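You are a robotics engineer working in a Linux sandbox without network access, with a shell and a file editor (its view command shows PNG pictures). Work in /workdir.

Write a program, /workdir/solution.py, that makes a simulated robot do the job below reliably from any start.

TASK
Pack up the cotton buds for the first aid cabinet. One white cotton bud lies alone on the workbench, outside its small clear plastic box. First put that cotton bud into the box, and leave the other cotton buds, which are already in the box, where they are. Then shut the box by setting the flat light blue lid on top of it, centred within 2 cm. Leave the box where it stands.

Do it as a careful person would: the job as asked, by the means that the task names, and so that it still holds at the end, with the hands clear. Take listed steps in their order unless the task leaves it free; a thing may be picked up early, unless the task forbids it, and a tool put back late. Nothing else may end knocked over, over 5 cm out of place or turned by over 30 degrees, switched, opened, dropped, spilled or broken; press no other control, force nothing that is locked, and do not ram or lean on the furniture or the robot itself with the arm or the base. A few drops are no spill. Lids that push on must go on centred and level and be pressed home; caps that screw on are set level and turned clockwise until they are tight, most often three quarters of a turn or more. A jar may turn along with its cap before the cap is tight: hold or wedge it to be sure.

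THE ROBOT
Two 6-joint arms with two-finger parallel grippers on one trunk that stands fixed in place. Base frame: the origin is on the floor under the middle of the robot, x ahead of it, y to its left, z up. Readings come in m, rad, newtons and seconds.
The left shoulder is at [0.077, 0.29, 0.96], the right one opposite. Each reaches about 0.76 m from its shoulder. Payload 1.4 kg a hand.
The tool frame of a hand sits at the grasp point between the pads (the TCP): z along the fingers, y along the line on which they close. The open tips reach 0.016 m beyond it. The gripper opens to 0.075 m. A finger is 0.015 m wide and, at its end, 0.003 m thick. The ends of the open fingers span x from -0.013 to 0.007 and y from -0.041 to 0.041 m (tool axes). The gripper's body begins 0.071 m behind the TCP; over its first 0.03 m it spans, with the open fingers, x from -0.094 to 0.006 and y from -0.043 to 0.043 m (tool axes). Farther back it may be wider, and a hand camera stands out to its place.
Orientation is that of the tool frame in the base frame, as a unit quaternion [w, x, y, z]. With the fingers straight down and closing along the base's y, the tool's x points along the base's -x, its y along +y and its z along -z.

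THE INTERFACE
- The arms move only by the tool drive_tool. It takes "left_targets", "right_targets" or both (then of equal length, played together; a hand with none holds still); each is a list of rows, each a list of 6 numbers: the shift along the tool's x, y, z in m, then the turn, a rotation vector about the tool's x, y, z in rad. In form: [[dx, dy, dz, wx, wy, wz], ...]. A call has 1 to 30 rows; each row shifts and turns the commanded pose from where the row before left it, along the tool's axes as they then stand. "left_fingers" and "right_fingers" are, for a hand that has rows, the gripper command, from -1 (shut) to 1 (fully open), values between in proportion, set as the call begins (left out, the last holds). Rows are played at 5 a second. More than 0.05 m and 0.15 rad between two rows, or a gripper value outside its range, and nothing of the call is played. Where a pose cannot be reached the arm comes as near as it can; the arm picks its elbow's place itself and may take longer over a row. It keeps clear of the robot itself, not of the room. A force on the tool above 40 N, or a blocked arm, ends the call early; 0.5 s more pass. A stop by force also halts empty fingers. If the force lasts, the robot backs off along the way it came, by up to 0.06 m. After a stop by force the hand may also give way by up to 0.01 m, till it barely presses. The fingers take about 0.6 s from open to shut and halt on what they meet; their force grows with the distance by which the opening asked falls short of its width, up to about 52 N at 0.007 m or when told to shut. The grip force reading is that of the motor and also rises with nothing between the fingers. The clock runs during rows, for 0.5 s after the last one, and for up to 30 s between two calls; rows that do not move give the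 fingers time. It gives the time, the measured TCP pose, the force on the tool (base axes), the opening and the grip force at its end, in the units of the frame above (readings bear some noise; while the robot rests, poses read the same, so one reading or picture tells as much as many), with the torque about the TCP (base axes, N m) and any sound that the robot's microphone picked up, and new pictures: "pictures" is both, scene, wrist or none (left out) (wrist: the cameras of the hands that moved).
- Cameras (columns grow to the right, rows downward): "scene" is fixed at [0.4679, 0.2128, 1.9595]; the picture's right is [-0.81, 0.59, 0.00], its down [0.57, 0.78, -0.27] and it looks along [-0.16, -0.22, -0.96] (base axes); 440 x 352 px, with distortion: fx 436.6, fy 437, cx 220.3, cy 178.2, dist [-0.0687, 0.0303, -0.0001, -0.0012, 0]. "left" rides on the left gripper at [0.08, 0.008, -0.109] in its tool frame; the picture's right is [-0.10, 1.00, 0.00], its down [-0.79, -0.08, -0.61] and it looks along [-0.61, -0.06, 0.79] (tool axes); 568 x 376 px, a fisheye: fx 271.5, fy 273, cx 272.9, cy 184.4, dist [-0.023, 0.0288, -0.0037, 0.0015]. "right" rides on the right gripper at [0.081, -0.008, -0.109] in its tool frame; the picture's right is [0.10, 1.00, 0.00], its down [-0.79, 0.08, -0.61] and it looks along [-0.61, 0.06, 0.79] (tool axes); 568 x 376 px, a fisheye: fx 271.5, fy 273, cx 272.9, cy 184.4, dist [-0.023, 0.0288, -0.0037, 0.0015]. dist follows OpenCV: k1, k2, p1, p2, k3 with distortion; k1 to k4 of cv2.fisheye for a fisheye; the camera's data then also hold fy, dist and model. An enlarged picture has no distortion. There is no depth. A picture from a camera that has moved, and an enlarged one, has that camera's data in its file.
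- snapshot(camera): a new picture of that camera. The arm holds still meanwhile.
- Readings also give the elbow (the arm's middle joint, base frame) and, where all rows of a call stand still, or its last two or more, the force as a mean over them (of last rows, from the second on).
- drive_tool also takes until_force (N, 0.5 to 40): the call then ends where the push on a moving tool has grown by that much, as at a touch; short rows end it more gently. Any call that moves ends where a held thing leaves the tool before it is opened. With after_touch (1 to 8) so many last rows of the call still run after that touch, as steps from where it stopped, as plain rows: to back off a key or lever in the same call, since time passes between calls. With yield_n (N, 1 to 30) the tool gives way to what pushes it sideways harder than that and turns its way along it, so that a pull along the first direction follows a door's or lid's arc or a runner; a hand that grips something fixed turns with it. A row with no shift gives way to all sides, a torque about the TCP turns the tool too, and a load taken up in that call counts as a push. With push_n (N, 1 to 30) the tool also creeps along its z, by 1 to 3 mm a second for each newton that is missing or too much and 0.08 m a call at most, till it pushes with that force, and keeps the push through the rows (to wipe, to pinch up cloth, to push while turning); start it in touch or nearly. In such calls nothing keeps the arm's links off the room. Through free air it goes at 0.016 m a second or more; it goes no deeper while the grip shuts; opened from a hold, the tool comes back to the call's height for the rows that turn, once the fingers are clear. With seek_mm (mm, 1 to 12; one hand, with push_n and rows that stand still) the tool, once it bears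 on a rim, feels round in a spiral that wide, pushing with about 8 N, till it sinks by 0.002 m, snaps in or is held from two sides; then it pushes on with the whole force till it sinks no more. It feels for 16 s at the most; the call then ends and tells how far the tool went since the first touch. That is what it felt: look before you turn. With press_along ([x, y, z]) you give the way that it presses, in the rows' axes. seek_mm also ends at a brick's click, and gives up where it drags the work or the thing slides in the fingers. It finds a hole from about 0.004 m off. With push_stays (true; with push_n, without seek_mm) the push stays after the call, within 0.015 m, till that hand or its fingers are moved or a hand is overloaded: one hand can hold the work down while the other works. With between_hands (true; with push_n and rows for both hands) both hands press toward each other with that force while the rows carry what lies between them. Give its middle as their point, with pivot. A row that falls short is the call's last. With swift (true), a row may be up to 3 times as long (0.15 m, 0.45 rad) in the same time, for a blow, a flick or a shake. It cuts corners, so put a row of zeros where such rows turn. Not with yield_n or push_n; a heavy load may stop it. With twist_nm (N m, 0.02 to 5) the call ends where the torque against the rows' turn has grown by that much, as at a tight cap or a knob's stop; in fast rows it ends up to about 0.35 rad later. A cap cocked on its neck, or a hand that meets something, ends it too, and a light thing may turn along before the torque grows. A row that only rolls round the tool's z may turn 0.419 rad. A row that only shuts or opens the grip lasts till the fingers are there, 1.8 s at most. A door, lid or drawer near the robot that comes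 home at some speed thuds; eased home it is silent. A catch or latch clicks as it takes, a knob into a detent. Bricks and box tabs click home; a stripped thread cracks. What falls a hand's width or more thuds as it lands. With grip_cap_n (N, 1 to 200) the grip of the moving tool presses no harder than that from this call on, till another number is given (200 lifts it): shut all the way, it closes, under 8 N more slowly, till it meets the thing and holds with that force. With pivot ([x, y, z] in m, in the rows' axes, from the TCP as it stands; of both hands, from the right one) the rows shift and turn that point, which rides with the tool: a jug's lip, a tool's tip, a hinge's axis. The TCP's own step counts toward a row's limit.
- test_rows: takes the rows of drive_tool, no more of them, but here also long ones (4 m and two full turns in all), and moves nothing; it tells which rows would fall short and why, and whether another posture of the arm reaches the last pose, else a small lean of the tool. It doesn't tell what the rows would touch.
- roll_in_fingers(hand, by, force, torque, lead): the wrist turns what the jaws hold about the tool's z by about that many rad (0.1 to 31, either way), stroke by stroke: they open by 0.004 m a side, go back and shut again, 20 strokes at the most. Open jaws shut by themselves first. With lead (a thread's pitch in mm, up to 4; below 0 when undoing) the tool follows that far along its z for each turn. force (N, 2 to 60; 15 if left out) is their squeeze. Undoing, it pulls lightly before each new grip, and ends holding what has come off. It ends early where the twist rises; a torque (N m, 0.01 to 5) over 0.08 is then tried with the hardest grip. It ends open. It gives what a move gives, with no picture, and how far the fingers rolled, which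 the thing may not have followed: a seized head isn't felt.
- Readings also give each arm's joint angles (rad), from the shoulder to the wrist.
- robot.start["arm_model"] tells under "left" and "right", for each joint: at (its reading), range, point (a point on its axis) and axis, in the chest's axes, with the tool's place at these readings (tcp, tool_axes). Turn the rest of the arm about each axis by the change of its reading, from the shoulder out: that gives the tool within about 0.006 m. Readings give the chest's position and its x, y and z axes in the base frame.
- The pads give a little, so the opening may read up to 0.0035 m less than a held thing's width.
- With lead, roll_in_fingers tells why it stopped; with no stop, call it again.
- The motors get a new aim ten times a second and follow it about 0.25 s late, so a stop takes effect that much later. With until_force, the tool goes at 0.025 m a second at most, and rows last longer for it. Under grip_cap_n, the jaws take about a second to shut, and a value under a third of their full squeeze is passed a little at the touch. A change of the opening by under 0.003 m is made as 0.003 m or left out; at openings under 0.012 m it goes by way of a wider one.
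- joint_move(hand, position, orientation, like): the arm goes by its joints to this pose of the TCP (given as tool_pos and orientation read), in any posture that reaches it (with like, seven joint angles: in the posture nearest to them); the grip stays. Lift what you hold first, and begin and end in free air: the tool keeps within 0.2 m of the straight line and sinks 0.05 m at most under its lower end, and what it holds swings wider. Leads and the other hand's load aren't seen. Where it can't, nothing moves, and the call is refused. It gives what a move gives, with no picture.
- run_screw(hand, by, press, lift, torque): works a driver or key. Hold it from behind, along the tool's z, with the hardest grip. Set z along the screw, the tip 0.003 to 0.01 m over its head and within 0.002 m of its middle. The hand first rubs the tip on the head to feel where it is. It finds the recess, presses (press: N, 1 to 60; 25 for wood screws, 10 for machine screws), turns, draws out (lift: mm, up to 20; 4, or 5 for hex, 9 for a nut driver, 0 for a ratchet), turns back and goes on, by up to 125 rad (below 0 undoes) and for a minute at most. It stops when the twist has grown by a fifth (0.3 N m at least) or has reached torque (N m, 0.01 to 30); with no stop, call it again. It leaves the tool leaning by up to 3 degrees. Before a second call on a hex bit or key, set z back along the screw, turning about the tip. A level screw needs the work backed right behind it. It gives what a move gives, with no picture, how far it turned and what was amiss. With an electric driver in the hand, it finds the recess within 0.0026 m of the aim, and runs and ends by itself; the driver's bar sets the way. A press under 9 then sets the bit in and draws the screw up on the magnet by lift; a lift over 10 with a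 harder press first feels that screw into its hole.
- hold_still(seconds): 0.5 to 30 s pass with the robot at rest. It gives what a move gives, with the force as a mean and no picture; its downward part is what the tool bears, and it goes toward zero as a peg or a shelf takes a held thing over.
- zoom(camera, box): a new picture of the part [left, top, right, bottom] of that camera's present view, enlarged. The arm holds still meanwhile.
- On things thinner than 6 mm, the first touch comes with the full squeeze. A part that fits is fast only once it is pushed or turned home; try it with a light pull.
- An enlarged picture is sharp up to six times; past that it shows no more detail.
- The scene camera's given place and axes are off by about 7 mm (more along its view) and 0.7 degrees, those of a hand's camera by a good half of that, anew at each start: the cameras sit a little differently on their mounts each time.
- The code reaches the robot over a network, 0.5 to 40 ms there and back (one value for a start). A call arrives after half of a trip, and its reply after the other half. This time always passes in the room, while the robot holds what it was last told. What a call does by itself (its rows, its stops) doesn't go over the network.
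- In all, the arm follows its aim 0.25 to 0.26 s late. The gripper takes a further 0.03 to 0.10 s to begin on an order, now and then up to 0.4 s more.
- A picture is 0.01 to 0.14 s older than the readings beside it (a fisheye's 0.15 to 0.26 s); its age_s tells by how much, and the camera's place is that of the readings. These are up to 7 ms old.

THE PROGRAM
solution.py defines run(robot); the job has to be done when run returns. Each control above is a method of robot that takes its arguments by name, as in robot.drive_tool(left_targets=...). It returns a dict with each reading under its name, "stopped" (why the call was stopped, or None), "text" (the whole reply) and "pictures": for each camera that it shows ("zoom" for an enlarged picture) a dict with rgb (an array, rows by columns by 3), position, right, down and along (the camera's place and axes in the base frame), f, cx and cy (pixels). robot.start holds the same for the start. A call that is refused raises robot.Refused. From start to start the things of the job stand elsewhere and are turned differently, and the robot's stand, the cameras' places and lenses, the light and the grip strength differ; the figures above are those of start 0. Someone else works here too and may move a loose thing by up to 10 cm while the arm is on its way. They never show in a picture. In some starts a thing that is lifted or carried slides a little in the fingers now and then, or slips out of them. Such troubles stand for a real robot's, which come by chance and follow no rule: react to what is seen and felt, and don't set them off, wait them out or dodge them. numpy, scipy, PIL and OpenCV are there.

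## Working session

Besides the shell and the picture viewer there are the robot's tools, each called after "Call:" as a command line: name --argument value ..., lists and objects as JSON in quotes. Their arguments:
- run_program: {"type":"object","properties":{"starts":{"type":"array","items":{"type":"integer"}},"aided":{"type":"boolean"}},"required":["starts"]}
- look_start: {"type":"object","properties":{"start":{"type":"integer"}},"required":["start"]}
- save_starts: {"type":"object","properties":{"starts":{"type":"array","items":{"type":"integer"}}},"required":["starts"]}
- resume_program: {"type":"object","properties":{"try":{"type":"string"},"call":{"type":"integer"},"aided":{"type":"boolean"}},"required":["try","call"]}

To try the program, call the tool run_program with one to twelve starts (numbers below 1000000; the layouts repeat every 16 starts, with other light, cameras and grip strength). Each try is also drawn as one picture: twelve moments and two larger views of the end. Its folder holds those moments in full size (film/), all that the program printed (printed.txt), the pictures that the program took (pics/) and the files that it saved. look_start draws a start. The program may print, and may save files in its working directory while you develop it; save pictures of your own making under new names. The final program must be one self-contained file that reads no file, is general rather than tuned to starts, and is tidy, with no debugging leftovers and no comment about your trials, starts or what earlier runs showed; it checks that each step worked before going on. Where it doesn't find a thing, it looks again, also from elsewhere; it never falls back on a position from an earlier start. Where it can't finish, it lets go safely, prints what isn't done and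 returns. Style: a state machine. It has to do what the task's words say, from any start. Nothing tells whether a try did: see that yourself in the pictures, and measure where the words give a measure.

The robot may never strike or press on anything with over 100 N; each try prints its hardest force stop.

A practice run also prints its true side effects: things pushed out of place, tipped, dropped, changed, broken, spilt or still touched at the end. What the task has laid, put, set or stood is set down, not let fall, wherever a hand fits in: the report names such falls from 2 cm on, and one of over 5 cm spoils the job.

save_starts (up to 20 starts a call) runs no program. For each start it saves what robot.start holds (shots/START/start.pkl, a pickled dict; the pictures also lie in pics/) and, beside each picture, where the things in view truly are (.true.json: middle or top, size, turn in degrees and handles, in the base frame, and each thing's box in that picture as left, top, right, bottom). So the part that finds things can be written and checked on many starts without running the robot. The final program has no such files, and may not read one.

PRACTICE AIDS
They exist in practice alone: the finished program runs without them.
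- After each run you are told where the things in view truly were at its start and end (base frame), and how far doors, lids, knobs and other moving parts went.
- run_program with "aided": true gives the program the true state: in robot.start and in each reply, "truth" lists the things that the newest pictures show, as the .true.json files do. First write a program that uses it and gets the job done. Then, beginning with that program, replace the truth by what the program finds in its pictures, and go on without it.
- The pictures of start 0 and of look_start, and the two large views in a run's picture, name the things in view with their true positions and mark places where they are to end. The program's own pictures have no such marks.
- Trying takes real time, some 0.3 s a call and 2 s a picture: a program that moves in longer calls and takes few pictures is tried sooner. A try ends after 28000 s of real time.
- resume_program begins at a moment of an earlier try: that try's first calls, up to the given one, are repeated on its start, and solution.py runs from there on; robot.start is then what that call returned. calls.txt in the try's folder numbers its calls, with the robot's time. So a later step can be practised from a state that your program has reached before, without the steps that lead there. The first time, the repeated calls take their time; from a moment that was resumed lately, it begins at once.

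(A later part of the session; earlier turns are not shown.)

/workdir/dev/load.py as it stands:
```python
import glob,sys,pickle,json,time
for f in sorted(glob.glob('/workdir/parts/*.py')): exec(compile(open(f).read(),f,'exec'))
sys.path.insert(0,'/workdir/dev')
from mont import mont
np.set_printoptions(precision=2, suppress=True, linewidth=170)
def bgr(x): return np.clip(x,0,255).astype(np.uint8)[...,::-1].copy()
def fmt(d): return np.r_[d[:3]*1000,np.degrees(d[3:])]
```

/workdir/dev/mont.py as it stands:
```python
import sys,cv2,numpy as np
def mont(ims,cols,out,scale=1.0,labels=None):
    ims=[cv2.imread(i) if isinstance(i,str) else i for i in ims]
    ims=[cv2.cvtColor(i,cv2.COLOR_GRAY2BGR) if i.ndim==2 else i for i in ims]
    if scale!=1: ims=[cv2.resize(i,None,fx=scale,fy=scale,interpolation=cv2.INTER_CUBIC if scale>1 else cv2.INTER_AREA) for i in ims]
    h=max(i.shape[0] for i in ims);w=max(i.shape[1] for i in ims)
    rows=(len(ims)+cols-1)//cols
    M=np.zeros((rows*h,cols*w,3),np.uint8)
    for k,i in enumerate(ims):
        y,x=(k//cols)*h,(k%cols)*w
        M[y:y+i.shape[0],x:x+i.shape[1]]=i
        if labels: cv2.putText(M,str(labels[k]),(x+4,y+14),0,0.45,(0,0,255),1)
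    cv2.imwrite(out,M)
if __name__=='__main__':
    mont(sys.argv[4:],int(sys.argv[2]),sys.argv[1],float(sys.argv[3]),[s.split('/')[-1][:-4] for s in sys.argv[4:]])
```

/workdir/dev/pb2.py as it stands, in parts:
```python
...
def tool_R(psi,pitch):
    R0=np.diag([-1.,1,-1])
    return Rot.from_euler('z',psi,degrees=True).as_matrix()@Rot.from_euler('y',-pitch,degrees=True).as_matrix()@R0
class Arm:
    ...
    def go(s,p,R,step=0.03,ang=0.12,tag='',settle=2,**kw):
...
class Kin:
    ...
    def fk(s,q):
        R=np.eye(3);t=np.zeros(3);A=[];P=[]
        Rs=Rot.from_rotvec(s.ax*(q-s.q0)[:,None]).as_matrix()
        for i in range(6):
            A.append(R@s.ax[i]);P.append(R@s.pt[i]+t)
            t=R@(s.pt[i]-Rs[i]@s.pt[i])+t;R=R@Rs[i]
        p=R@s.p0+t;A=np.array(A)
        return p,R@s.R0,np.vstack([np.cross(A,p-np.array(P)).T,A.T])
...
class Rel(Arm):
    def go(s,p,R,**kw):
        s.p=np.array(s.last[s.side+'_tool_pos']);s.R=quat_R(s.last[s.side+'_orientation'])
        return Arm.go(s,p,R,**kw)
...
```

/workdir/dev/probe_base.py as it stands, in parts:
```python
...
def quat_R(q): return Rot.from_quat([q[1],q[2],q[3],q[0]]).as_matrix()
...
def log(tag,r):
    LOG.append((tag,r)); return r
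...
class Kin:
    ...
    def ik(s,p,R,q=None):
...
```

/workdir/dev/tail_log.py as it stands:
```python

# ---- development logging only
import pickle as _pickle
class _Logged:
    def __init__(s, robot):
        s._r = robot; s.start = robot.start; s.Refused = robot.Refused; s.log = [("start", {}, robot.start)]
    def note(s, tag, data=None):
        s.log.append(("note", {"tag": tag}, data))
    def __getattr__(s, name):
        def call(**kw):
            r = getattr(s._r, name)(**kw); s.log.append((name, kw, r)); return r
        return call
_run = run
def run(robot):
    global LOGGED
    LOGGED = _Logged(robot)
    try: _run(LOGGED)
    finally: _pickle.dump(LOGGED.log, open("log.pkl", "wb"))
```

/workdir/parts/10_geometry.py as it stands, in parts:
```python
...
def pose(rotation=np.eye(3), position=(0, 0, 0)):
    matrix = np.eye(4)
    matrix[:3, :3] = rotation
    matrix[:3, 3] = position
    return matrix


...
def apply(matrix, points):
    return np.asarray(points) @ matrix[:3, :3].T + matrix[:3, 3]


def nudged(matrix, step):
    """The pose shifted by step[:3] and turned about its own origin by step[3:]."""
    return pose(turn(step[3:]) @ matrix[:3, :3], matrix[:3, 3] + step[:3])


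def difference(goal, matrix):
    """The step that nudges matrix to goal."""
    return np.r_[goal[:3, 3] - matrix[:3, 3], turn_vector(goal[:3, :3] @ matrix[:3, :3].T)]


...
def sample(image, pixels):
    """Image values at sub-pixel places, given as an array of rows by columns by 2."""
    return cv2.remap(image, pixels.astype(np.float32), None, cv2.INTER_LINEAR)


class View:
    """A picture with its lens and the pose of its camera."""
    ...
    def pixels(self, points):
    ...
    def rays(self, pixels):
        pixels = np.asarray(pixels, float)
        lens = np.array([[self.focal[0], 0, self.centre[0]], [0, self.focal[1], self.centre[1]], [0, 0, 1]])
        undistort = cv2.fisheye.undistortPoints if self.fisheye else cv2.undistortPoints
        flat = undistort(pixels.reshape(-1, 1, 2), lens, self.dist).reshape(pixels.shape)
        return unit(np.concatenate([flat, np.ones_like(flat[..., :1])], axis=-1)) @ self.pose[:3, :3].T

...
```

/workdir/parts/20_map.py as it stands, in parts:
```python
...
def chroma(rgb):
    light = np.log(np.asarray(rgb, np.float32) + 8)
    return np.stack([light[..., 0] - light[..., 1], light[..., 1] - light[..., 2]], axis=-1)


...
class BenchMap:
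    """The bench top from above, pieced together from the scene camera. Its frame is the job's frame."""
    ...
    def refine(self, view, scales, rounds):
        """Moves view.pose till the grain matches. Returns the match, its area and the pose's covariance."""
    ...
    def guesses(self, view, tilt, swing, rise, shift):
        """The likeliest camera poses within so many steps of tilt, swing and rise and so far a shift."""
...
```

```bash
cd /workdir; cat > dev/t5.py <<'EOF'
exec(open('dev/load.py').read())
from probe_base import Kin,quat_R
np.set_printoptions(precision=1, suppress=True, linewidth=200)
L=pickle.load(open('runs/004_start6/log.pkl','rb'))
M=BenchMap([View(list(r['pictures'].values())[0]) for n,k,r in L if k.get('camera')=='scene'],0.78)
K=Kin(L[0][2],'left')
CAM=np.array([0.08,0.008,-0.109])
corr=None;ims=[]
for i,(n,k,r) in enumerate(L):
    if n=='zoom' and k['camera']!='scene': ims.append(bgr(r['pictures']['zoom']['rgb']))
    if n!='drive_tool' or 'left_targets' not in k: continue
    tag=L[i+1][1].get('tag');c=L[i+1][2]
    T=pose(quat_R(r['left_orientation']),r['left_tool_pos'])
    s='%-9s'%tag
    if c is not None:
        qc=K.ik(*c);qm=K.ik(T[:3,3],T[:3,:3]);s+=' e %s dq %s'%(1000*(T[:3,3]-c[0]),1000*(qm-qc))
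    else: s+=' p %s'%(1000*T[:3,3])
    s+=' F %s'%np.array(r['left_wrist_force'])
    if 'left' in r['pictures']:
        v=View(r['pictures']['left']);p0=v.pose.copy()
        if corr is None: v.pose=M.guesses(v,2,3,2,0.04)[0];M.refine(v,(2.0,7.0),15)
        else: v.pose=corr@p0
        m,a,C=M.refine(v,(1.0,4.0),10);corr=v.pose@np.linalg.inv(p0)
        d=fmt(difference(corr@T,T))
        s+=' m%.2f d %s %s z %.1f'%(m,d[:3],np.array2string(d[3:],precision=2),((corr@T)[2,3]-.78)*1000)
    print(s)
print([r['left_grip_width'] for n,k,r in L if n=='drive_tool' and 'left_fingers' in k])
mont(ims[:4],2,'v1.png');mont([ims[-1],cv2.imread(glob.glob('runs/004_start6/pics/*right.png')[0] if 0 else sorted(glob.glob('runs/004_start6/pics/*right.png'))[-1])],2,'v2.png',1.4)
EOF
python3 dev/t5.py
```

```text
parkL     e [ 1.3  1.4 -1.2] dq [  3.1  16.8 -11.    5.5   8.2   5.2] F [3.5 1.4 3. ]
via       e [-3.5  2.1 -0.9] dq [ -2.8 -10.4  14.1   1.3  -3.7  -0.1] F [-3.   2.5 -1.1]
hi        e [1.1 0.  4.9] dq [ -7.3  -7.2 -10.4  12.8 -14.6  -4. ] F [0.5 0.7 1. ] m0.66 d [-1.7 -1.3 -3.4] [ 0.96  0.15 -1.9 ] z 111.5
lo        e [ 1.4 -1.3  5. ] dq [ -4.1  -9.3  -7.5   8.5 -11.7  -1.7] F [0.5 0.4 0.9] m0.68 d [-0.7 -0.9 -3.7] [ 0.92  0.11 -2.02] z 61.3
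fing      e [ 1.3 -1.3  4.9] dq [ -3.9  -9.4  -7.    8.  -11.6  -1.5] F [0.6 0.5 2. ]
fing      e [ 1.2 -1.4  4.5] dq [ -3.5  -8.6  -6.2   6.5 -11.4  -1.2] F [1.1 0.7 1.5]
fing      e [ 1.1 -1.   3.8] dq [-2.1 -8.4 -2.8  2.4 -5.9  0.7] F [ 1.2 -0.2  2.4]
fing      e [ 0.9 -1.1  3.7] dq [-0.3 -9.2 -0.8  0.1 -2.5  1.6] F [ 1.9 -0.5  1.3]
fing      e [ 0.8 -0.5  3.4] dq [-1.  -8.5 -1.3  2.4 -1.7  0.8] F [-1.3  1.1  0.4]
fing      e [ 1.6 -0.7  2.8] dq [-0.8 -7.9  2.9 -8.   0.9  2.1] F [-1.   0.9  0.2]
step2 2   e [0.5 0.4 0.4] dq [-0.7 -3.5  5.3 -7.5  2.6  2.4] F [-0.2  0.9 -0.1]
step2 4   e [-0.3  1.6 -1.9] dq [-3.2  0.3  8.5 -8.6 -0.5  1.5] F [-2.1  0.6 -3. ] m0.70 d [-1.3 -1.3 -3.6] [ 0.84  0.2  -2.17] z 58.5
step2 6   e [-1.2  1.9 -3.8] dq [ -2.2   3.9  10.7 -10.   -0.    0.5] F [-0.3  0.3 -2. ]
step2 8   e [-1.3  2.4 -5.3] dq [-2.9  8.5  9.6 -8.8  0.7  2.2] F [-1.  0. -2.] m0.69 d [-1.4 -1.2 -3.6] [ 0.9   0.16 -2.11] z 59.1
step2 12  e [-2.   2.4 -6.6] dq [ -1.2  10.6  11.7 -10.3   2.2   1.6] F [-0.6 -0.3 -1.9] m0.70 d [-1.4 -0.8 -3.5] [ 0.9   0.26 -2.09] z 61.9
step2 10  e [-2.1  2.3 -4.7] dq [-1.7  6.3  9.  -4.1  0.1  1.6] F [ 0.4  0.3 -1.1]
step2 8   e [-1.4  2.2 -2.6] dq [-2.7  4.   2.5  4.7  0.1  2.7] F [ 0.1 -0.5 -0.7] m0.70 d [-1.6 -0.8 -3.6] [ 0.89  0.26 -2.12] z 61.8
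step2 6   e [-0.4  1.3 -0.2] dq [-1.8 -1.6  2.1  2.2  1.4  2.5] F [-0.3  0.2  1.6]
step2 4   e [1.  0.2 2.3] dq [-1.8 -3.7 -4.8  6.4  0.8  2. ] F [ 2.1 -0.1  1.1] m0.69 d [-1.4 -0.8 -3.5] [ 0.87  0.16 -2.14] z 62.8
step2 2   e [ 2.  -0.1  4.2] dq [-2.9 -7.1 -7.3  7.9  0.2  2.8] F [-0.1 -0.4  2.2]
step2 0   e [ 2.6 -0.4  5.4] dq [ -3.5 -10.3  -6.7   5.7  -1.1  -0. ] F [-0.9 -0.1  2.8] m0.70 d [-1.5 -1.5 -3.2] [ 0.95  0.25 -2.13] z 62.2
step2 -2  e [ 2.9 -0.5  4.7] dq [-3.7 -7.9 -6.8  3.4 -1.3 -0.2] F [0.1 0.5 1.3]
step2 -4  e [ 2.3 -0.8  4.8] dq [-1.5 -7.5 -9.   8.4  1.1  2. ] F [-0.4 -0.1  1.9] m0.69 d [-1.4 -1.2 -3. ] [ 0.95  0.27 -2.07] z 57.8
step2 -6  e [ 1.5 -0.4  4.5] dq [ -1.1 -10.2  -3.7   5.2   1.2   1.8] F [0.4 0.3 2.2]
step2 -8  e [ 1.5 -0.4  4.7] dq [ -1.1 -10.7  -3.9   5.9   1.2   1.8] F [0.2 0.7 1.9] m0.70 d [-1.1 -0.8 -3.1] [ 0.89  0.2  -2.14] z 53.6
step2 -4  e [ 1.5 -0.1  0.9] dq [-2.1 -1.5  0.3 -5.2  0.1  1.7] F [ 1.3 -1.7  0.3] m0.70 d [-1.3 -1.1 -3.4] [ 0.9   0.19 -2.14] z 53.5
step2 0   e [-1.   1.5 -4.2] dq [-1.9  7.4  7.1 -8.1 -0.6  0.9] F [ 0.3 -0.5 -1.4] m0.69 d [-1.2 -1.  -3.4] [ 0.96  0.28 -2.05] z 52.4
step0 2   e [-1.8  2.1 -3.4] dq [-1.6  1.3 12.7 -9.4  0.8  2.8] F [-2.   1.  -1.8]
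step0 4   e [-0.8  0.3 -0.7] dq [ 2.2 -3.   9.  -9.1  5.7  6.6] F [-3.1  0.6 -1.1] m0.71 d [-2.1 -2.  -3.4] [ 0.92  0.18 -2.3 ] z 55.9
step0 6   e [-1.7 -0.3  0.7] dq [ 4.5 -8.7 11.4 -8.2  5.7  8.8] F [-3.3  1.2 -0.2]
step0 8   e [-0.6 -0.6  1.6] dq [ 3.3 -7.2  4.9 -3.4  5.1  7.8] F [-3.9  1.9 -0.8] m0.70 d [-2.1 -2.2 -3.1] [ 1.01  0.2  -2.22] z 58.5
step0 12  e [-0.8 -0.3  3.3] dq [  2.7 -14.6   9.5  -5.4   4.1   6.8] F [-2.8  2.2  0.7] m0.70 d [-2.1 -2.4 -3.2] [ 0.99  0.11 -2.25] z 60.1
step0 10  e [ 1.  -0.5  3.4] dq [ 0.3 -9.6  1.9 -2.9  3.   4.7] F [-1.9  0.2  0.4]
step0 8   e [ 2.2 -0.5  2.9] dq [-2.  -4.3 -4.1 -0.3  0.7  1.1] F [ 2.3 -0.9  0.5] m0.71 d [-1.5 -1.7 -3.4] [ 0.94  0.13 -2.14] z 59.5
step0 6   e [ 2.  -0.2  1.4] dq [-1.2  1.  -6.7  2.6  3.  -0.1] F [ 2.  -1.7  0.7]
step0 4   e [ 1.2  1.  -0.8] dq [-3.1  6.1 -6.9  6.   1.4 -0.8] F [ 1.9 -0.8  0.2] m0.70 d [-1.2 -0.4 -3.5] [ 0.9   0.24 -2.04] z 55.7
step0 2   e [ 1.2  1.9 -1.9] dq [-5.9  8.8 -6.9  6.8 -1.3 -2.8] F [ 3.  -1.7 -0.7]
step0 0   e [ 0.4  1.9 -2.4] dq [-5.3 10.2 -8.  10.8 -2.8 -3.1] F [ 3.8 -1.  -0.2] m0.68 d [-1.2 -0.7 -3.6] [ 0.93  0.25 -2.06] z 54.0
step0 -2  e [-0.3  1.7 -2.9] dq [-4.9 10.5 -6.4 10.1 -5.1 -2.1] F [ 3.6 -2.6 -0.8]
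step0 -4  e [-0.3  2.1 -2.6] dq [-5.9  9.  -5.8 10.8 -5.7 -3. ] F [ 3.7 -2.  -0.8] m0.70 d [-1.1 -0.4 -3.6] [ 0.85  0.32 -2.1 ] z 53.8
step0 -6  e [-0.3  1.8 -2. ] dq [-4.9  7.3 -5.4 10.4 -4.5 -2.3] F [ 3.3 -0.9 -0.9]
step0 -8  e [-0.5  1.9 -2.4] dq [-5.7  7.  -2.8  7.4 -6.8 -2.5] F [ 3.8 -3.  -2.5] m0.69 d [-0.9 -0.5 -3.5] [ 0.87  0.26 -2.09] z 54.1
step0 -4  e [-3.8  2.4 -2.3] dq [-0.7 -1.4  7.5  8.2 -2.6  3.5] F [-1.4  0.6 -1.5] m0.69 d [-1.4 -1.4 -3.5] [ 0.92  0.23 -2.14] z 54.2
step0 0   e [-2.5 -0.2  2. ] dq [  4.1 -12.1   8.5   1.1   1.9   7.5] F [-3.8  1.5  1. ] m0.70 d [-2.2 -2.1 -2.9] [ 0.91  0.28 -2.28] z 59.1
step1 2   e [-1.7 -1.4  1.8] dq [ 5.5 -7.3  2.7  2.2  2.6  8.7] F [-1.6 -0.4  0.3]
step1 4   e [-0.2 -1.2  2.2] dq [ 2.9 -5.6 -0.8  2.1  1.9  6.2] F [-1.1  0.2  0.4] m0.69 d [-2.4 -2.2 -3.3] [ 0.88  0.19 -2.35] z 58.9
step1 6   e [ 0.1 -1.5  1.6] dq [ 4.6 -1.2 -5.3  5.3  6.3  8.9] F [ 1.5 -2.7  1.2]
step1 8   e [-0.6 -1.8  0.2] dq [ 7.   2.2 -4.6  4.2  8.7 11.3] F [ 2.1 -1.6  0.3] m0.69 d [-2.2 -2.3 -3.3] [ 0.89  0.17 -2.33] z 56.9
step1 12  e [-0.5 -1.1 -1.9] dq [ 4.  10.2 -8.8  8.   4.3  8.1] F [ 2.2 -1.7  0.5] m0.68 d [-2.1 -2.2 -3.2] [ 0.88  0.3  -2.28] z 54.9
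step1 10  e [-0.7  0.6 -1.9] dq [ 0.2  6.6 -3.6  6.5  2.4  4.9] F [ 1.5 -1.3 -0.8]
step1 8   e [-1.3  1.4 -1.7] dq [-0.7  2.8  0.8  5.4  1.4  1.7] F [-0.2  0.6  0. ] m0.68 d [-1.6 -1.1 -3.2] [ 0.9   0.28 -2.09] z 55.1
step1 6   e [-1.9  2.8 -1.9] dq [-3.  -0.8  6.6  3.4  0.8  2.1] F [-1.1  0.9 -1. ]
step1 4   e [-2.6  3.3 -1.6] dq [-3.9 -4.9 11.3  1.8 -2.1 -0.6] F [-2.3  1.6 -0.7] m0.69 d [-0.9 -0.6 -3.3] [ 0.83  0.27 -2.1 ] z 55.1
step1 2   e [-2.1  3.4 -0.7] dq [-5.5 -7.1 11.1  1.8 -4.6 -3.6] F [-2.8  2.8  1.2]
step1 0   e [-1.6  2.2  1.3] dq [ -3.  -12.8  12.8  -2.7  -2.2  -0.5] F [-1.6  2.9  0.3] m0.68 d [-1.1 -0.6 -3.6] [ 0.89  0.18 -2.07] z 57.7
step1 -2  e [0.2 2.  2.5] dq [ -6.9 -12.1   7.4  -1.3  -7.1  -3.2] F [-3.  3.  1.]
step1 -4  e [0.5 1.9 2.5] dq [ -6.8 -12.5   8.9  -4.8  -6.4  -3.9] F [-2.2  2.9 -0.1] m0.69 d [-1.3 -0.3 -3.6] [ 0.9   0.22 -2.07] z 58.9
step1 -6  e [0.  1.9 1.7] dq [ -6.3 -11.    9.9  -5.4  -7.3  -5.1] F [-1.8  3.7  0.6]
step1 -8  e [0.5 1.6 2.2] dq [ -6.  -11.3   8.8  -5.9  -6.   -3.2] F [-3.   3.1  0.2] m0.71 d [-1.  -0.7 -3.4] [ 0.9   0.16 -2.07] z 58.8
step1 -4  e [ 1.3 -1.2  2.5] dq [-1.1 -4.1 -3.1 -0.5 -2.9  3.5] F [1.2 0.1 0.3] m0.70 d [-1.7 -2.2 -3.4] [ 0.92  0.22 -2.25] z 59.1
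step1 0   e [ 0.2 -1.5 -0.1] dq [ 3.1  3.6 -4.5  1.   2.   4.5] F [ 1.4 -2.5  0. ] m0.69 d [-2.6 -2.1 -3.3] [ 0.87  0.18 -2.32] z 56.6
show      e [0.3 0.3 2.5] dq [-1.9 -8.7  4.1 -2.6 -3.1 -2.7] F [-2.2  4.8  0.2]
pre       e [-1.2  0.2 -1.7] dq [ 4.3  8.  -8.3 13.9  8.   3.7] F [ 3.1 -3.7 -0.4] m0.69 d [-2.3 -2.5 -3.6] [ 0.95  0.19 -2.32] z 54.7
touch     p [384.7  70.3 835.6] F [ 0.   0.6 -0.7] m0.69 d [-2.1 -2.2 -3.6] [ 0.91  0.19 -2.35] z 52.0
rest      p [384.8  70.3 835.6] F [ 0.3 -0.4 -1.4] m0.69 d [-2.2 -2.3 -3.6] [ 0.96  0.16 -2.27] z 52.0
up        p [382.2  72.2 868.1] F [-0.1  0.2 -3.1] m0.67 d [-1.7 -2.3 -4.7] [ 0.96  0.16 -2.16] z 83.4
pre       e [ 3.2 -3.2 12.5] dq [  0.4 -26.3 -12.   12.8  -3.1   0.9] F [-0.4 -1.1  2.1] m0.70 d [-2.1 -2.4 -3.4] [ 0.94  0.06 -2.34] z 69.1
touch     p [389.9  65.9 800.2] F [ 1.  -1.4  0. ] m0.69 d [-1.6 -1.7 -3. ] [ 1.13  0.27 -2.03] z 17.2
rest      p [389.9  66.  800.1] F [ 1.4 -1.   0.6] m0.69 d [-1.5 -1.6 -3.1] [ 1.19  0.27 -2.  ] z 17.0
up        p [386.6  69.3 833.1] F [ 0.3 -0.4 -3.3] m0.09 d [ 47.4  34.5 -12.5] [-40.77  -4.83  30.06] z 40.6
[0.0751, 0.038, 0.0191, 0.0, 0.0751, 0.0191, 0.0191]
```

View /workdir/v2.png

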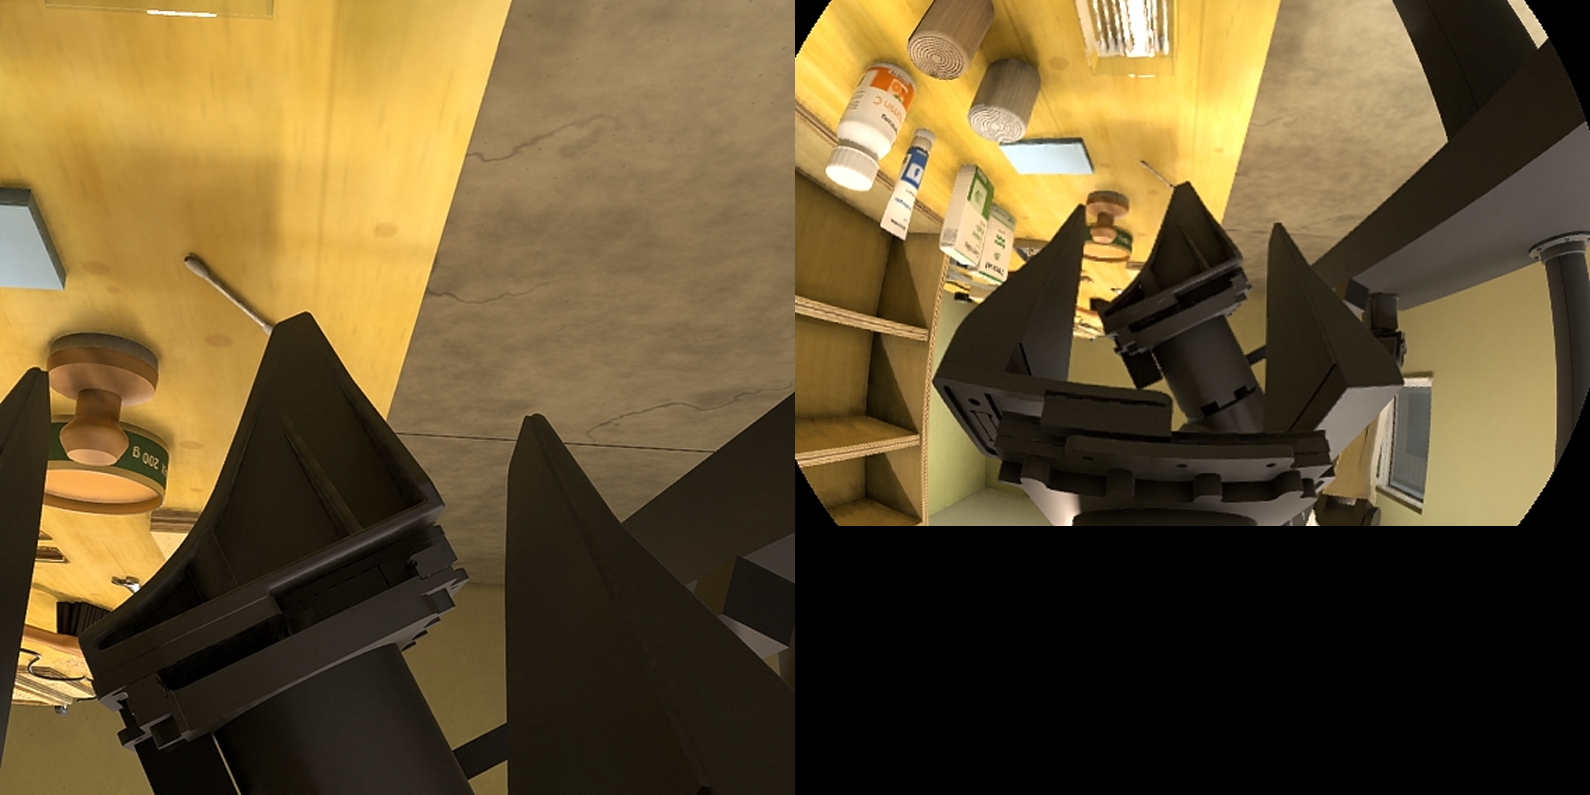

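View /workdir/v1.png

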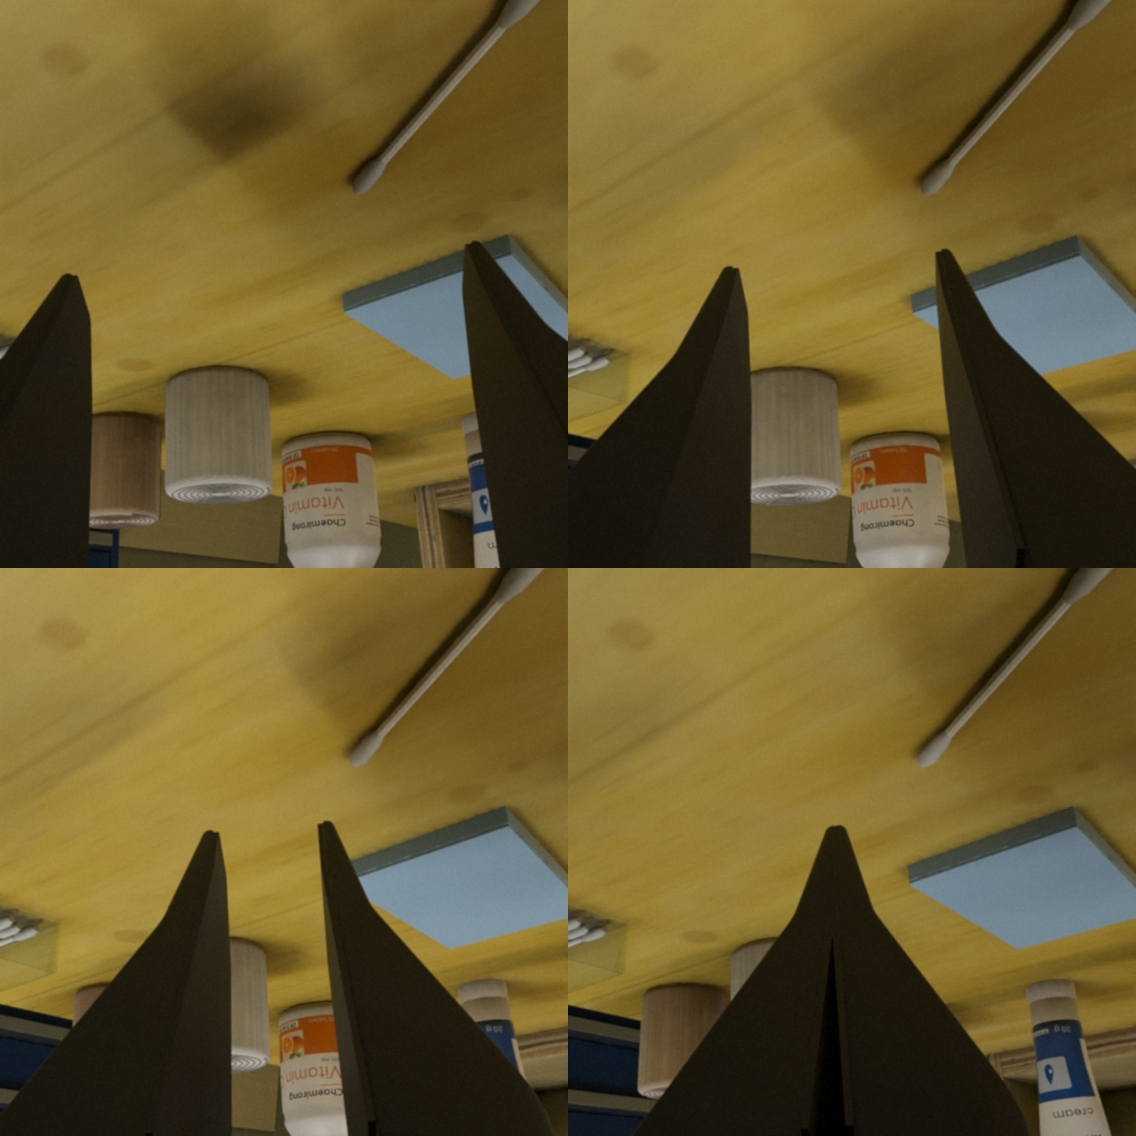

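```bash
cd /workdir; cat > dev/t6.py <<'EOF'
exec(open('dev/load.py').read())
from probe_base import Kin,quat_R
L=pickle.load(open('runs/004_start6/log.pkl','rb'))
def apexes(v,T,w):
    out=[]
    g=v.rgb.astype(np.float32).mean(2)
    for s in(-1,1):
        u=v.pixels(apply(T,[0.004,s*(w/2+0.0015),0.015]))
        x0,y0=int(u[0]-30),int(u[1]-45);p=cv2.resize(g[y0:y0+90,x0:x0+60],None,fx=4,fy=4,interpolation=cv2.INTER_CUBIC)
        th=(np.percentile(p,5)+np.percentile(p,70))/2
        lab,n=ndimage.label(p<th);m=lab==np.bincount(lab[-1][lab[-1]>0]).argmax()
        top=np.nonzero(m.any(1))[0][0];xs=np.nonzero(m[top+30])[0]
        out.append([x0+(xs.mean()+.5)/4-.5,y0+top/4-.5])
    return np.array(out)
A=[]
for i,(n,k,r) in enumerate(L):
    if n=='drive_tool': last=r
    if n=='zoom' and k['camera']=='left':
        T=pose(quat_R(last['left_orientation']),last['left_tool_pos']);v=View(r['pictures']['zoom']);w=last['left_grip_width']
        a=apexes(v,T,w);rays=v.rays(a)@T[:3,:3];c=apply(np.linalg.inv(T),v.pose[:3,3])
        print(w,a.ravel(),c*1000,(rays/rays[:,2:]).round(4).tolist());A.append((w,rays/rays[:,2:]))
        if w>.07: print((np.linalg.inv(T)@v.pose).round(4).tolist())
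ws=np.array([a[0] for a in A if a[0]>0]);sep=np.array([a[1][1,1]-a[1][0,1] for a in A if a[0]>0])
k,b=np.polyfit(ws,sep,1);print('dz',1000/k,'2delta',1000*b/k, 'res',1000*(sep-k*ws-b)/k)
# side view
M=BenchMap([View(list(r['pictures'].values())[0]) for n,k,r in L if k.get('camera')=='scene'],0.78)
i=[i for i,(n,k,r) in enumerate(L) if n=='zoom' and k['camera']=='right'][0]
r=L[i-2][2];v=View(r['pictures']['right']);p0=v.pose.copy();v.pose=M.guesses(v,2,3,2,0.04)[0];M.refine(v,(2.0,7.0),25);print(M.refine(v,(1.0,4.0),15)[:2],fmt(difference(v.pose,p0)))
z=View(L[i][2]['pictures']['zoom']);z.pose=v.pose@np.linalg.inv(p0)@z.pose
T=pose(quat_R(r['left_orientation']),r['left_tool_pos']);T=nudged(T,np.r_[-.0015,-.001,-.0035,np.radians([.9,.2,-2.1])])
X,Z=np.meshgrid(np.arange(-.11,.03,.0002),np.arange(-.11,.03,.0002))
im=bgr(sample(z.rgb,z.pixels(apply(T,np.stack([X,0*X-.011,Z],-1)))))
im=(255*(im/255.)**.55).astype(np.uint8)
for q in range(0,700,50): cv2.line(im,(q,0),(q,700),(0,0,255) if q==550 else (120,120,0),1);cv2.line(im,(0,q),(700,q),(0,0,255) if q==550 else (120,120,0),1)
cv2.imwrite('v1.png',im)
EOF
python3 dev/t6.py
```

```text
0.0751 [ 68.25   273.     476.5806 237.    ] [  80.6395    8.9556 -110.0671] [[-0.5906, -0.3885, 1.0], [-0.5866, 0.2443, 1.0]]
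[[-0.0967, -0.787, -0.6094, 0.0806], [0.9953, -0.0745, -0.0616, 0.009], [0.0031, -0.6125, 0.7905, -0.1101], [0.0, 0.0, 0.0, 1.0]]
0.038 [161.625 265.75  376.125 248.25 ] [  80.8739    8.8229 -109.7393] [[-0.5927, -0.2404, 1.0], [-0.5936, 0.0926, 1.0]]
0.0191 [210.25 261.75 326.25 252.5 ] [  80.8524    8.99   -109.8312] [[-0.5927, -0.1624, 1.0], [-0.5933, 0.0176, 1.0]]
0.0 [267.75 257.   267.75 257.  ] [  80.6653    9.1106 -109.8943] [[-0.5907, -0.0739, 1.0], [-0.5907, -0.0739, 1.0]]
0.0751 [ 68.25 273.   475.75 240.75] [  81.1018    9.0808 -109.9084] [[-0.5911, -0.3877, 1.0], [-0.5931, 0.2442, 1.0]]
[[-0.0959, -0.7869, -0.6096, 0.0811], [0.9954, -0.0741, -0.0609, 0.0091], [0.0028, -0.6126, 0.7904, -0.1099], [0.0, 0.0, 0.0, 1.0]]
0.0191 [210.   261.75 326.5  252.5 ] [  80.8002    9.0961 -110.0908] [[-0.5904, -0.1638, 1.0], [-0.5912, 0.0169, 1.0]]
dz 123.89594930752688 2delta 3.2463728548109523 res [ 0.046   0.0115 -0.0416 -0.0499  0.0339]
(np.float32(0.7769683), np.float64(0.025077)) [-13.1225 -11.5797  -0.5961   2.9784  -1.4041  -1.8491]
```

View /workdir/v1.png

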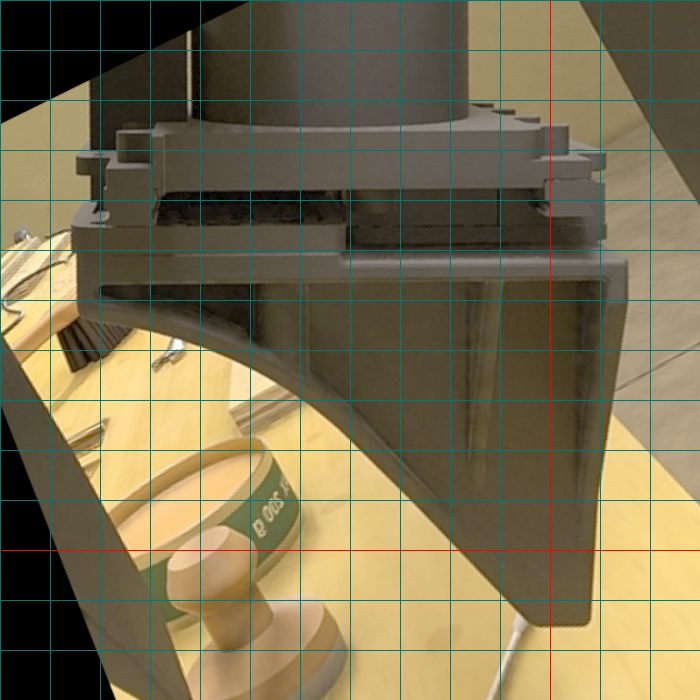

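Call:
save_starts --starts '[101,102,103,104,105,106,107,108,109,110,111,112,113,114,115,116,217,318,419,520]'

```text
shots/101: start.pkl, pics/000_scene.true.json, pics/000_right.true.json, pics/000_left.true.json
shots/102: start.pkl, pics/000_scene.true.json, pics/000_right.true.json, pics/000_left.true.json
shots/103: start.pkl, pics/000_scene.true.json, pics/000_right.true.json, pics/000_left.true.json
shots/104: start.pkl, pics/000_scene.true.json, pics/000_right.true.json, pics/000_left.true.json
shots/105: start.pkl, pics/000_scene.true.json, pics/000_right.true.json, pics/000_left.true.json
shots/106: start.pkl, pics/000_scene.true.json, pics/000_right.true.json, pics/000_left.true.json
shots/107: start.pkl, pics/000_scene.true.json, pics/000_right.true.json, pics/000_left.true.json
shots/108: start.pkl, pics/000_scene.true.json, pics/000_right.true.json, pics/000_left.true.json
shots/109: start.pkl, pics/000_scene.true.json, pics/000_right.true.json, pics/000_left.true.json
shots/110: start.pkl, pics/000_scene.true.json, pics/000_right.true.json, pics/000_left.true.json
shots/111: start.pkl, pics/000_scene.true.json, pics/000_right.true.json, pics/000_left.true.json
shots/112: start.pkl, pics/000_scene.true.json, pics/000_right.true.json, pics/000_left.true.json
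shots/113: start.pkl, pics/000_scene.true.json, pics/000_right.true.json, pics/000_left.true.json
shots/114: start.pkl, pics/000_scene.true.json, pics/000_right.true.json, pics/000_left.true.json
shots/115: start.pkl, pics/000_scene.true.json, pics/000_right.true.json, pics/000_left.true.json
shots/116: start.pkl, pics/000_scene.true.json, pics/000_right.true.json, pics/000_left.true.json
shots/217: start.pkl, pics/000_scene.true.json, pics/000_right.true.json, pics/000_left.true.json
shots/318: start.pkl, pics/000_scene.true.json, pics/000_right.true.json, pics/000_left.true.json
shots/419: start.pkl, pics/000_scene.true.json, pics/000_right.true.json, pics/000_left.true.json
shots/520: start.pkl, pics/000_scene.true.json, pics/000_right.true.json, pics/000_left.true.json
```

```bash
cd /workdir; cat > dev/t7.py <<'EOF'
exec(open('dev/load.py').read())
import os
ims=[];lab=[]
for s in sorted(map(int,os.listdir('shots'))):
    st=pickle.load(open(f'shots/{s}/start.pkl','rb'));T=json.load(open(f'shots/{s}/pics/000_scene.true.json'))['things']
    v=View(st['pictures']['scene'])
    lid=[t for t in T if t['name']=='cotton bud box lid'][0];box=[t for t in T if t['name']=='cotton bud box'][0]
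    def col(P):
        u=v.pixels(np.array(P));x,y=int(u[0]),int(u[1]);return np.median(v.rgb[y-3:y+4,x-3:x+4].reshape(-1,3),0)
    l=col(lid['centre']);w=col(np.array(box['centre'])+[-0.03,0.12,-0.01])
    if s>100: print(s,lid['centre'],lid['yaw'],box['centre'],v.pose[:3,3],'lid',l,chroma(l),'wood',w,chroma(w))
    if s>100: ims.append(bgr(v.rgb));lab.append(s)
mont(ims,5,'v1.png',0.8,lab)
EOF
python3 dev/t7.py
```

```text
101 [0.455, 0.05, 0.784] 0.0 [0.43, -0.07, 0.791] [0.51 0.21 1.59] lid [185. 202. 206.] [-0.08 -0.02] wood [201. 211. 199.] [-0.05  0.06]
102 [0.537, 0.06, 0.784] 0.0 [0.43, -0.12, 0.791] [0.36 0.09 1.75] lid [133. 150. 157.] [-0.11 -0.04] wood [143. 111.  46.] [0.24 0.79]
103 [0.453, -0.001, 0.784] 0.0 [0.38, -0.12, 0.791] [ 0.52 -0.01  1.62] lid [126. 141. 146.] [-0.11 -0.03] wood [185. 150.  70.] [0.2  0.71]
104 [0.535, 0.054, 0.784] 0.0 [0.43, -0.12, 0.791] [0.64 0.24 1.7 ] lid [157. 174. 182.] [-0.1  -0.04] wood [190. 156.  72.] [0.19 0.72]
105 [0.505, 0.04, 0.784] 0.0 [0.43, -0.12, 0.791] [0.54 0.05 1.63] lid [153. 175. 189.] [-0.13 -0.07] wood [184. 151.  71.] [0.19 0.7 ]
106 [0.528, 0.046, 0.784] 0.0 [0.43, -0.12, 0.791] [0.59 0.03 1.71] lid [151. 163. 165.] [-0.07 -0.01] wood [180. 140.  58.] [0.24 0.81]
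107 [0.56, -0.001, 0.784] 0.0 [0.43, -0.12, 0.791] [0.65 0.19 1.7 ] lid [157. 172. 172.] [-0.09  0.  ] wood [198. 157.  68.] [0.22 0.78]
108 [0.541, 0.116, 0.784] 0.0 [0.43, -0.07, 0.791] [0.41 0.16 1.66] lid [159. 176. 181.] [-0.1  -0.03] wood [94. 84. 74.] [0.1  0.12]
109 [0.523, 0.099, 0.784] 0.0 [0.43, -0.12, 0.791] [0.44 0.2  1.75] lid [141. 155. 161.] [-0.09 -0.04] wood [161. 124.  52.] [0.25 0.79]
110 [0.49, 0.068, 0.784] 0.0 [0.38, -0.12, 0.791] [0.42 0.18 2.  ] lid [155. 166. 168.] [-0.07 -0.01] wood [212. 165.  73.] [0.24 0.76]
111 [0.457, 0.007, 0.784] 0.0 [0.43, -0.12, 0.791] [0.3  0.06 1.75] lid [154. 172. 172.] [-0.11  0.  ] wood [191. 152.  67.] [0.22 0.76]
112 [0.469, -0.006, 0.784] 0.0 [0.43, -0.12, 0.791] [ 0.42 -0.05  1.64] lid [123. 145. 153.] [-0.16 -0.05] wood [166. 141.  67.] [0.16 0.69]
113 [0.493, 0.019, 0.784] 0.0 [0.38, -0.12, 0.791] [0.14 0.05 1.64] lid [162. 181. 191.] [-0.11 -0.05] wood [220. 177.  80.] [0.21 0.74]
114 [0.566, 0.04, 0.784] 0.0 [0.43, -0.12, 0.791] [0.31 0.19 1.74] lid [134. 152. 153.] [-0.12 -0.01] wood [182. 147.  65.] [0.2  0.75]
115 [0.513, 0.067, 0.784] 0.0 [0.43, -0.07, 0.791] [0.24 0.13 1.72] lid [151. 168. 172.] [-0.1  -0.02] wood [204. 162.  70.] [0.22 0.78]
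116 [0.515, 0.057, 0.784] 0.0 [0.43, -0.07, 0.791] [0.45 0.06 1.65] lid [129. 142. 141.] [-0.09  0.01] wood [76. 69. 60.] [0.09 0.12]
217 [0.505, 0.04, 0.784] 0.0 [0.43, -0.12, 0.791] [ 0.41 -0.06  1.64] lid [140. 163. 172.] [-0.14 -0.05] wood [183. 153.  70.] [0.17 0.72]
318 [0.49, 0.068, 0.784] 0.0 [0.38, -0.12, 0.791] [0.46 0.11 1.65] lid [161. 181. 187.] [-0.11 -0.03] wood [195. 157.  67.] [0.21 0.79]
419 [0.513, 0.067, 0.784] 0.0 [0.43, -0.07, 0.791] [ 0.41 -0.19  1.62] lid [120. 135. 146.] [-0.11 -0.07] wood [154. 123.  56.] [0.21 0.72]
520 [0.535, 0.054, 0.784] 0.0 [0.43, -0.12, 0.791] [ 0.36 -0.09  1.66] lid [137. 147. 148.] [-0.07 -0.01] wood [145. 107.  43.] [0.29 0.81]
```

View /workdir/v1.png

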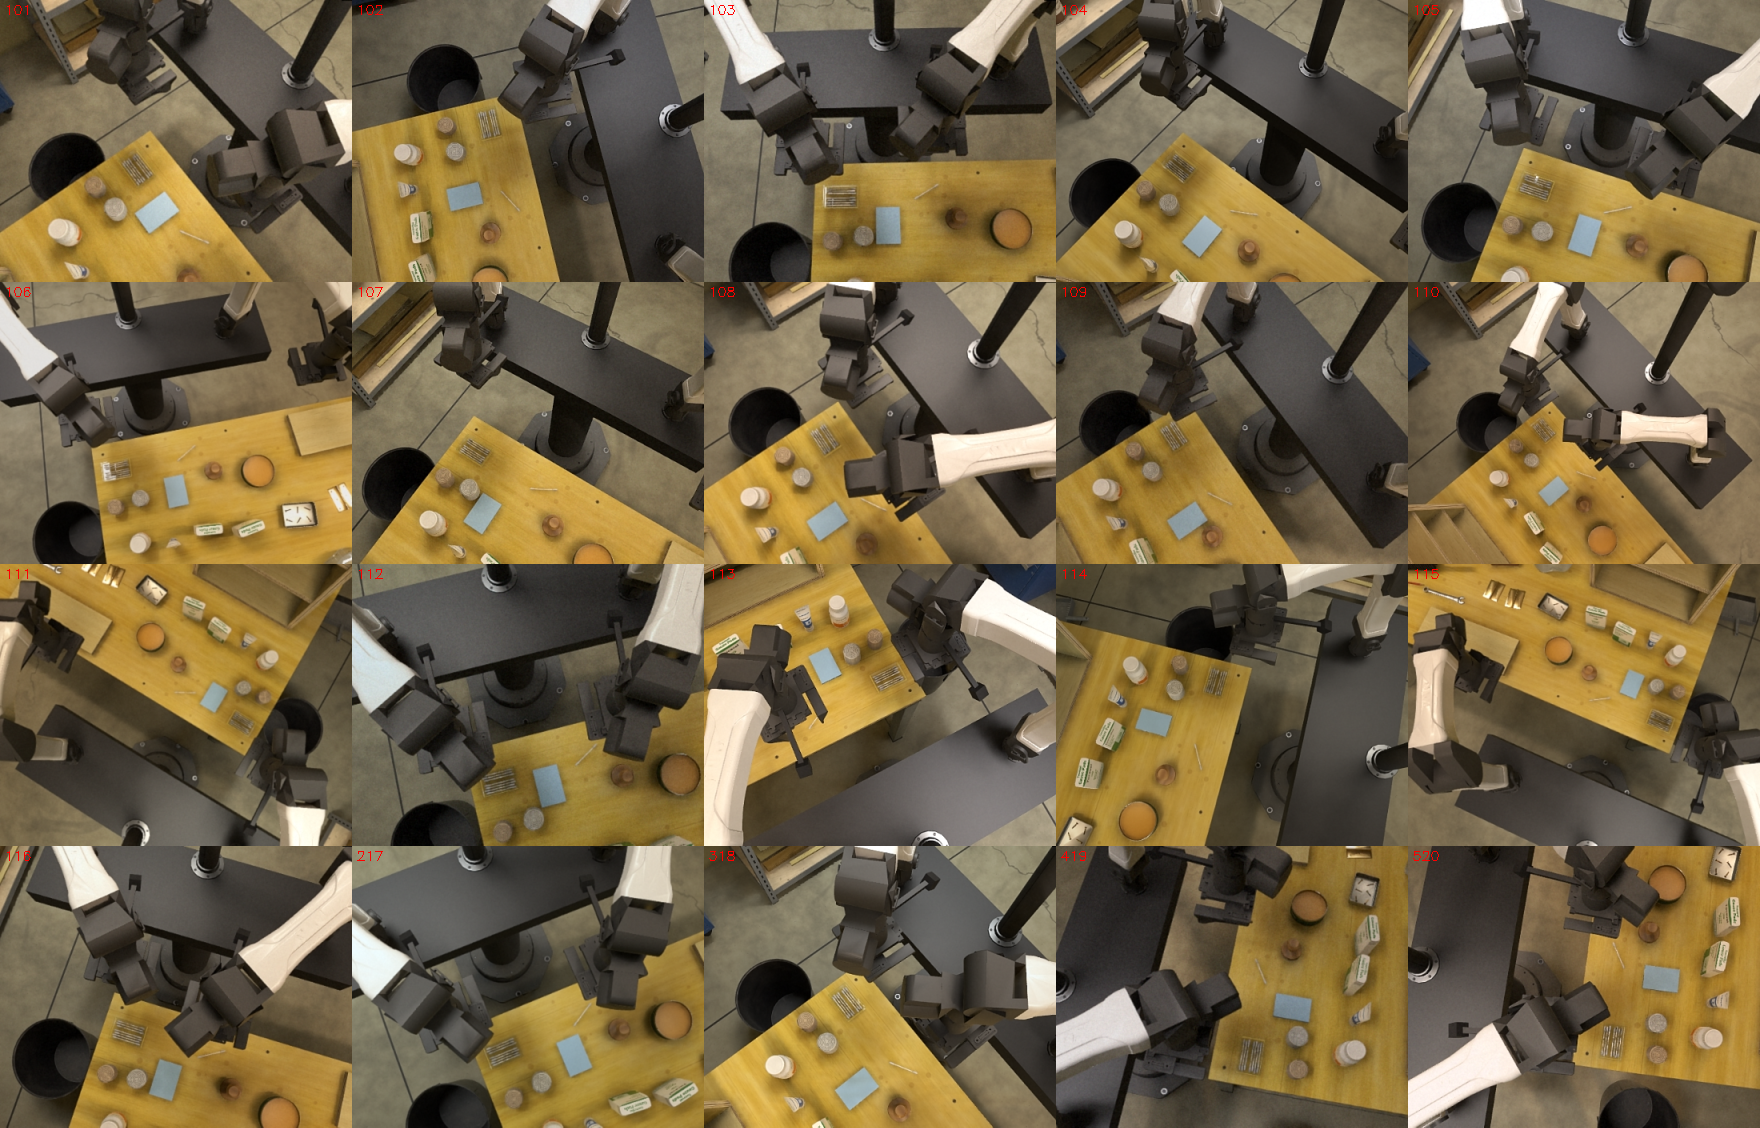

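```bash
cd /workdir; python3 - <<'EOF'
import pickle
L=pickle.load(open('runs/002_start0/log.pkl','rb'))
r=[r for t,r in L if t=='lidhi'][0]
print(r['stopped'],[l for l in r['text'].split('\n') if not l.startswith(('left_','right_','chest'))], list(r.keys()))
EOF
cat dev/pb2.py > solution.py; cat >> solution.py <<'EOF'
def run(robot):
    st=robot.start;np.set_printoptions(precision=1)
    out=open('out.txt','w')
    L=Arm(robot,'left');Rr=Arm(robot,'right');K=Kin(st,'left')
    Rr.go([0.25,-0.47,1.02],tool_R(0,0),tag='parkR')
    L.go([0.36,0.15,0.95],tool_R(-30,20),tag='via')
    P=np.array([0.43,-0.07,0.86]);R=tool_R(-90,30)
    def meas(r): return np.array(r['left_tool_pos']),quat_R(r['left_orientation'])
    def rep(tag,r,P,R):
        p,Rm=meas(r);print(tag,'%.1f'%r['time'],1000*(p-P),np.degrees(Rot.from_matrix(Rm@R.T).as_rotvec()),1000*(K.ik(p,Rm)-K.ik(P,R)),file=out)
    def play(qs):
        rows=[]
        for q in qs:
            p,Rn,_=K.fk(q);rows.append([float(x) for x in [*(L.R.T@(p-L.p)),*Rot.from_matrix(L.R.T@Rn).as_rotvec()]]);L.p=p;L.R=Rn
        return robot.drive_tool(left_targets=rows)
    r=L.go(P,R);rep('arrive',r,P,R)
    for i in range(5): rep('still',robot.drive_tool(left_targets=[[0]*6]*5),P,R)
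    for i in range(2): rep('hold',robot.hold_still(seconds=3),P,R)
    rng=np.random.default_rng(0);B=np.array([5,10,9,9,5,4])*1e-3
    for k in range(5):
        G=P+rng.uniform(-.006,.006,3);qg=K.ik(G,R);push=B*0.8;prev=np.zeros(6)
        for it in range(5):
            e=qg-K.ik(*meas(r))
            if it: push=np.where(prev!=0,np.clip(push+e*prev*0.8,0.2*B,2*B),push)
            prev=np.sign(e)*(np.abs(e)>0.001)
            r=play([qg+prev*push]*3+[qg]);rep('pulse%d'%it,r,G,R)
    for k in range(5):
        G=P+rng.uniform(-.006,.006,3);qg=K.ik(G,R)
        for it in range(2):
            amp=np.linspace(1.7,0.6,8)*(-1)**np.arange(8)
            r=play([qg+a*B for a in np.repeat(amp,2)]+[qg]);rep('dither%d'%it,r,G,R)
    out.close()
EOF
cat dev/tail_log.py >> solution.py
```

```text
None ['time: 18.4', 'left hand out of reach, approached as far as the arm can: row 8 (row 8: joint 4 at its end (1 is at the shoulder); short by 0.008 m and 0.07 rad)', "left joints allow a turn about the tool's z of: [0.175, -1.571]"] ['stopped', 'text', 'time', 'left_tool_pos', 'left_orientation', 'left_wrist_force', 'left_moment', 'left_grip_width', 'left_grip_force', 'left_joint angles', 'left_elbow', 'left hand out of reach, approached as far as the arm can', 'right_tool_pos', 'right_orientation', 'right_wrist_force', 'right_moment', 'right_grip_width', 'right_grip_force', 'right_joint angles', 'right_elbow', "left joints allow a turn about the tool's z of", 'chest position', 'chest axes', 'truth', 'pictures']
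```

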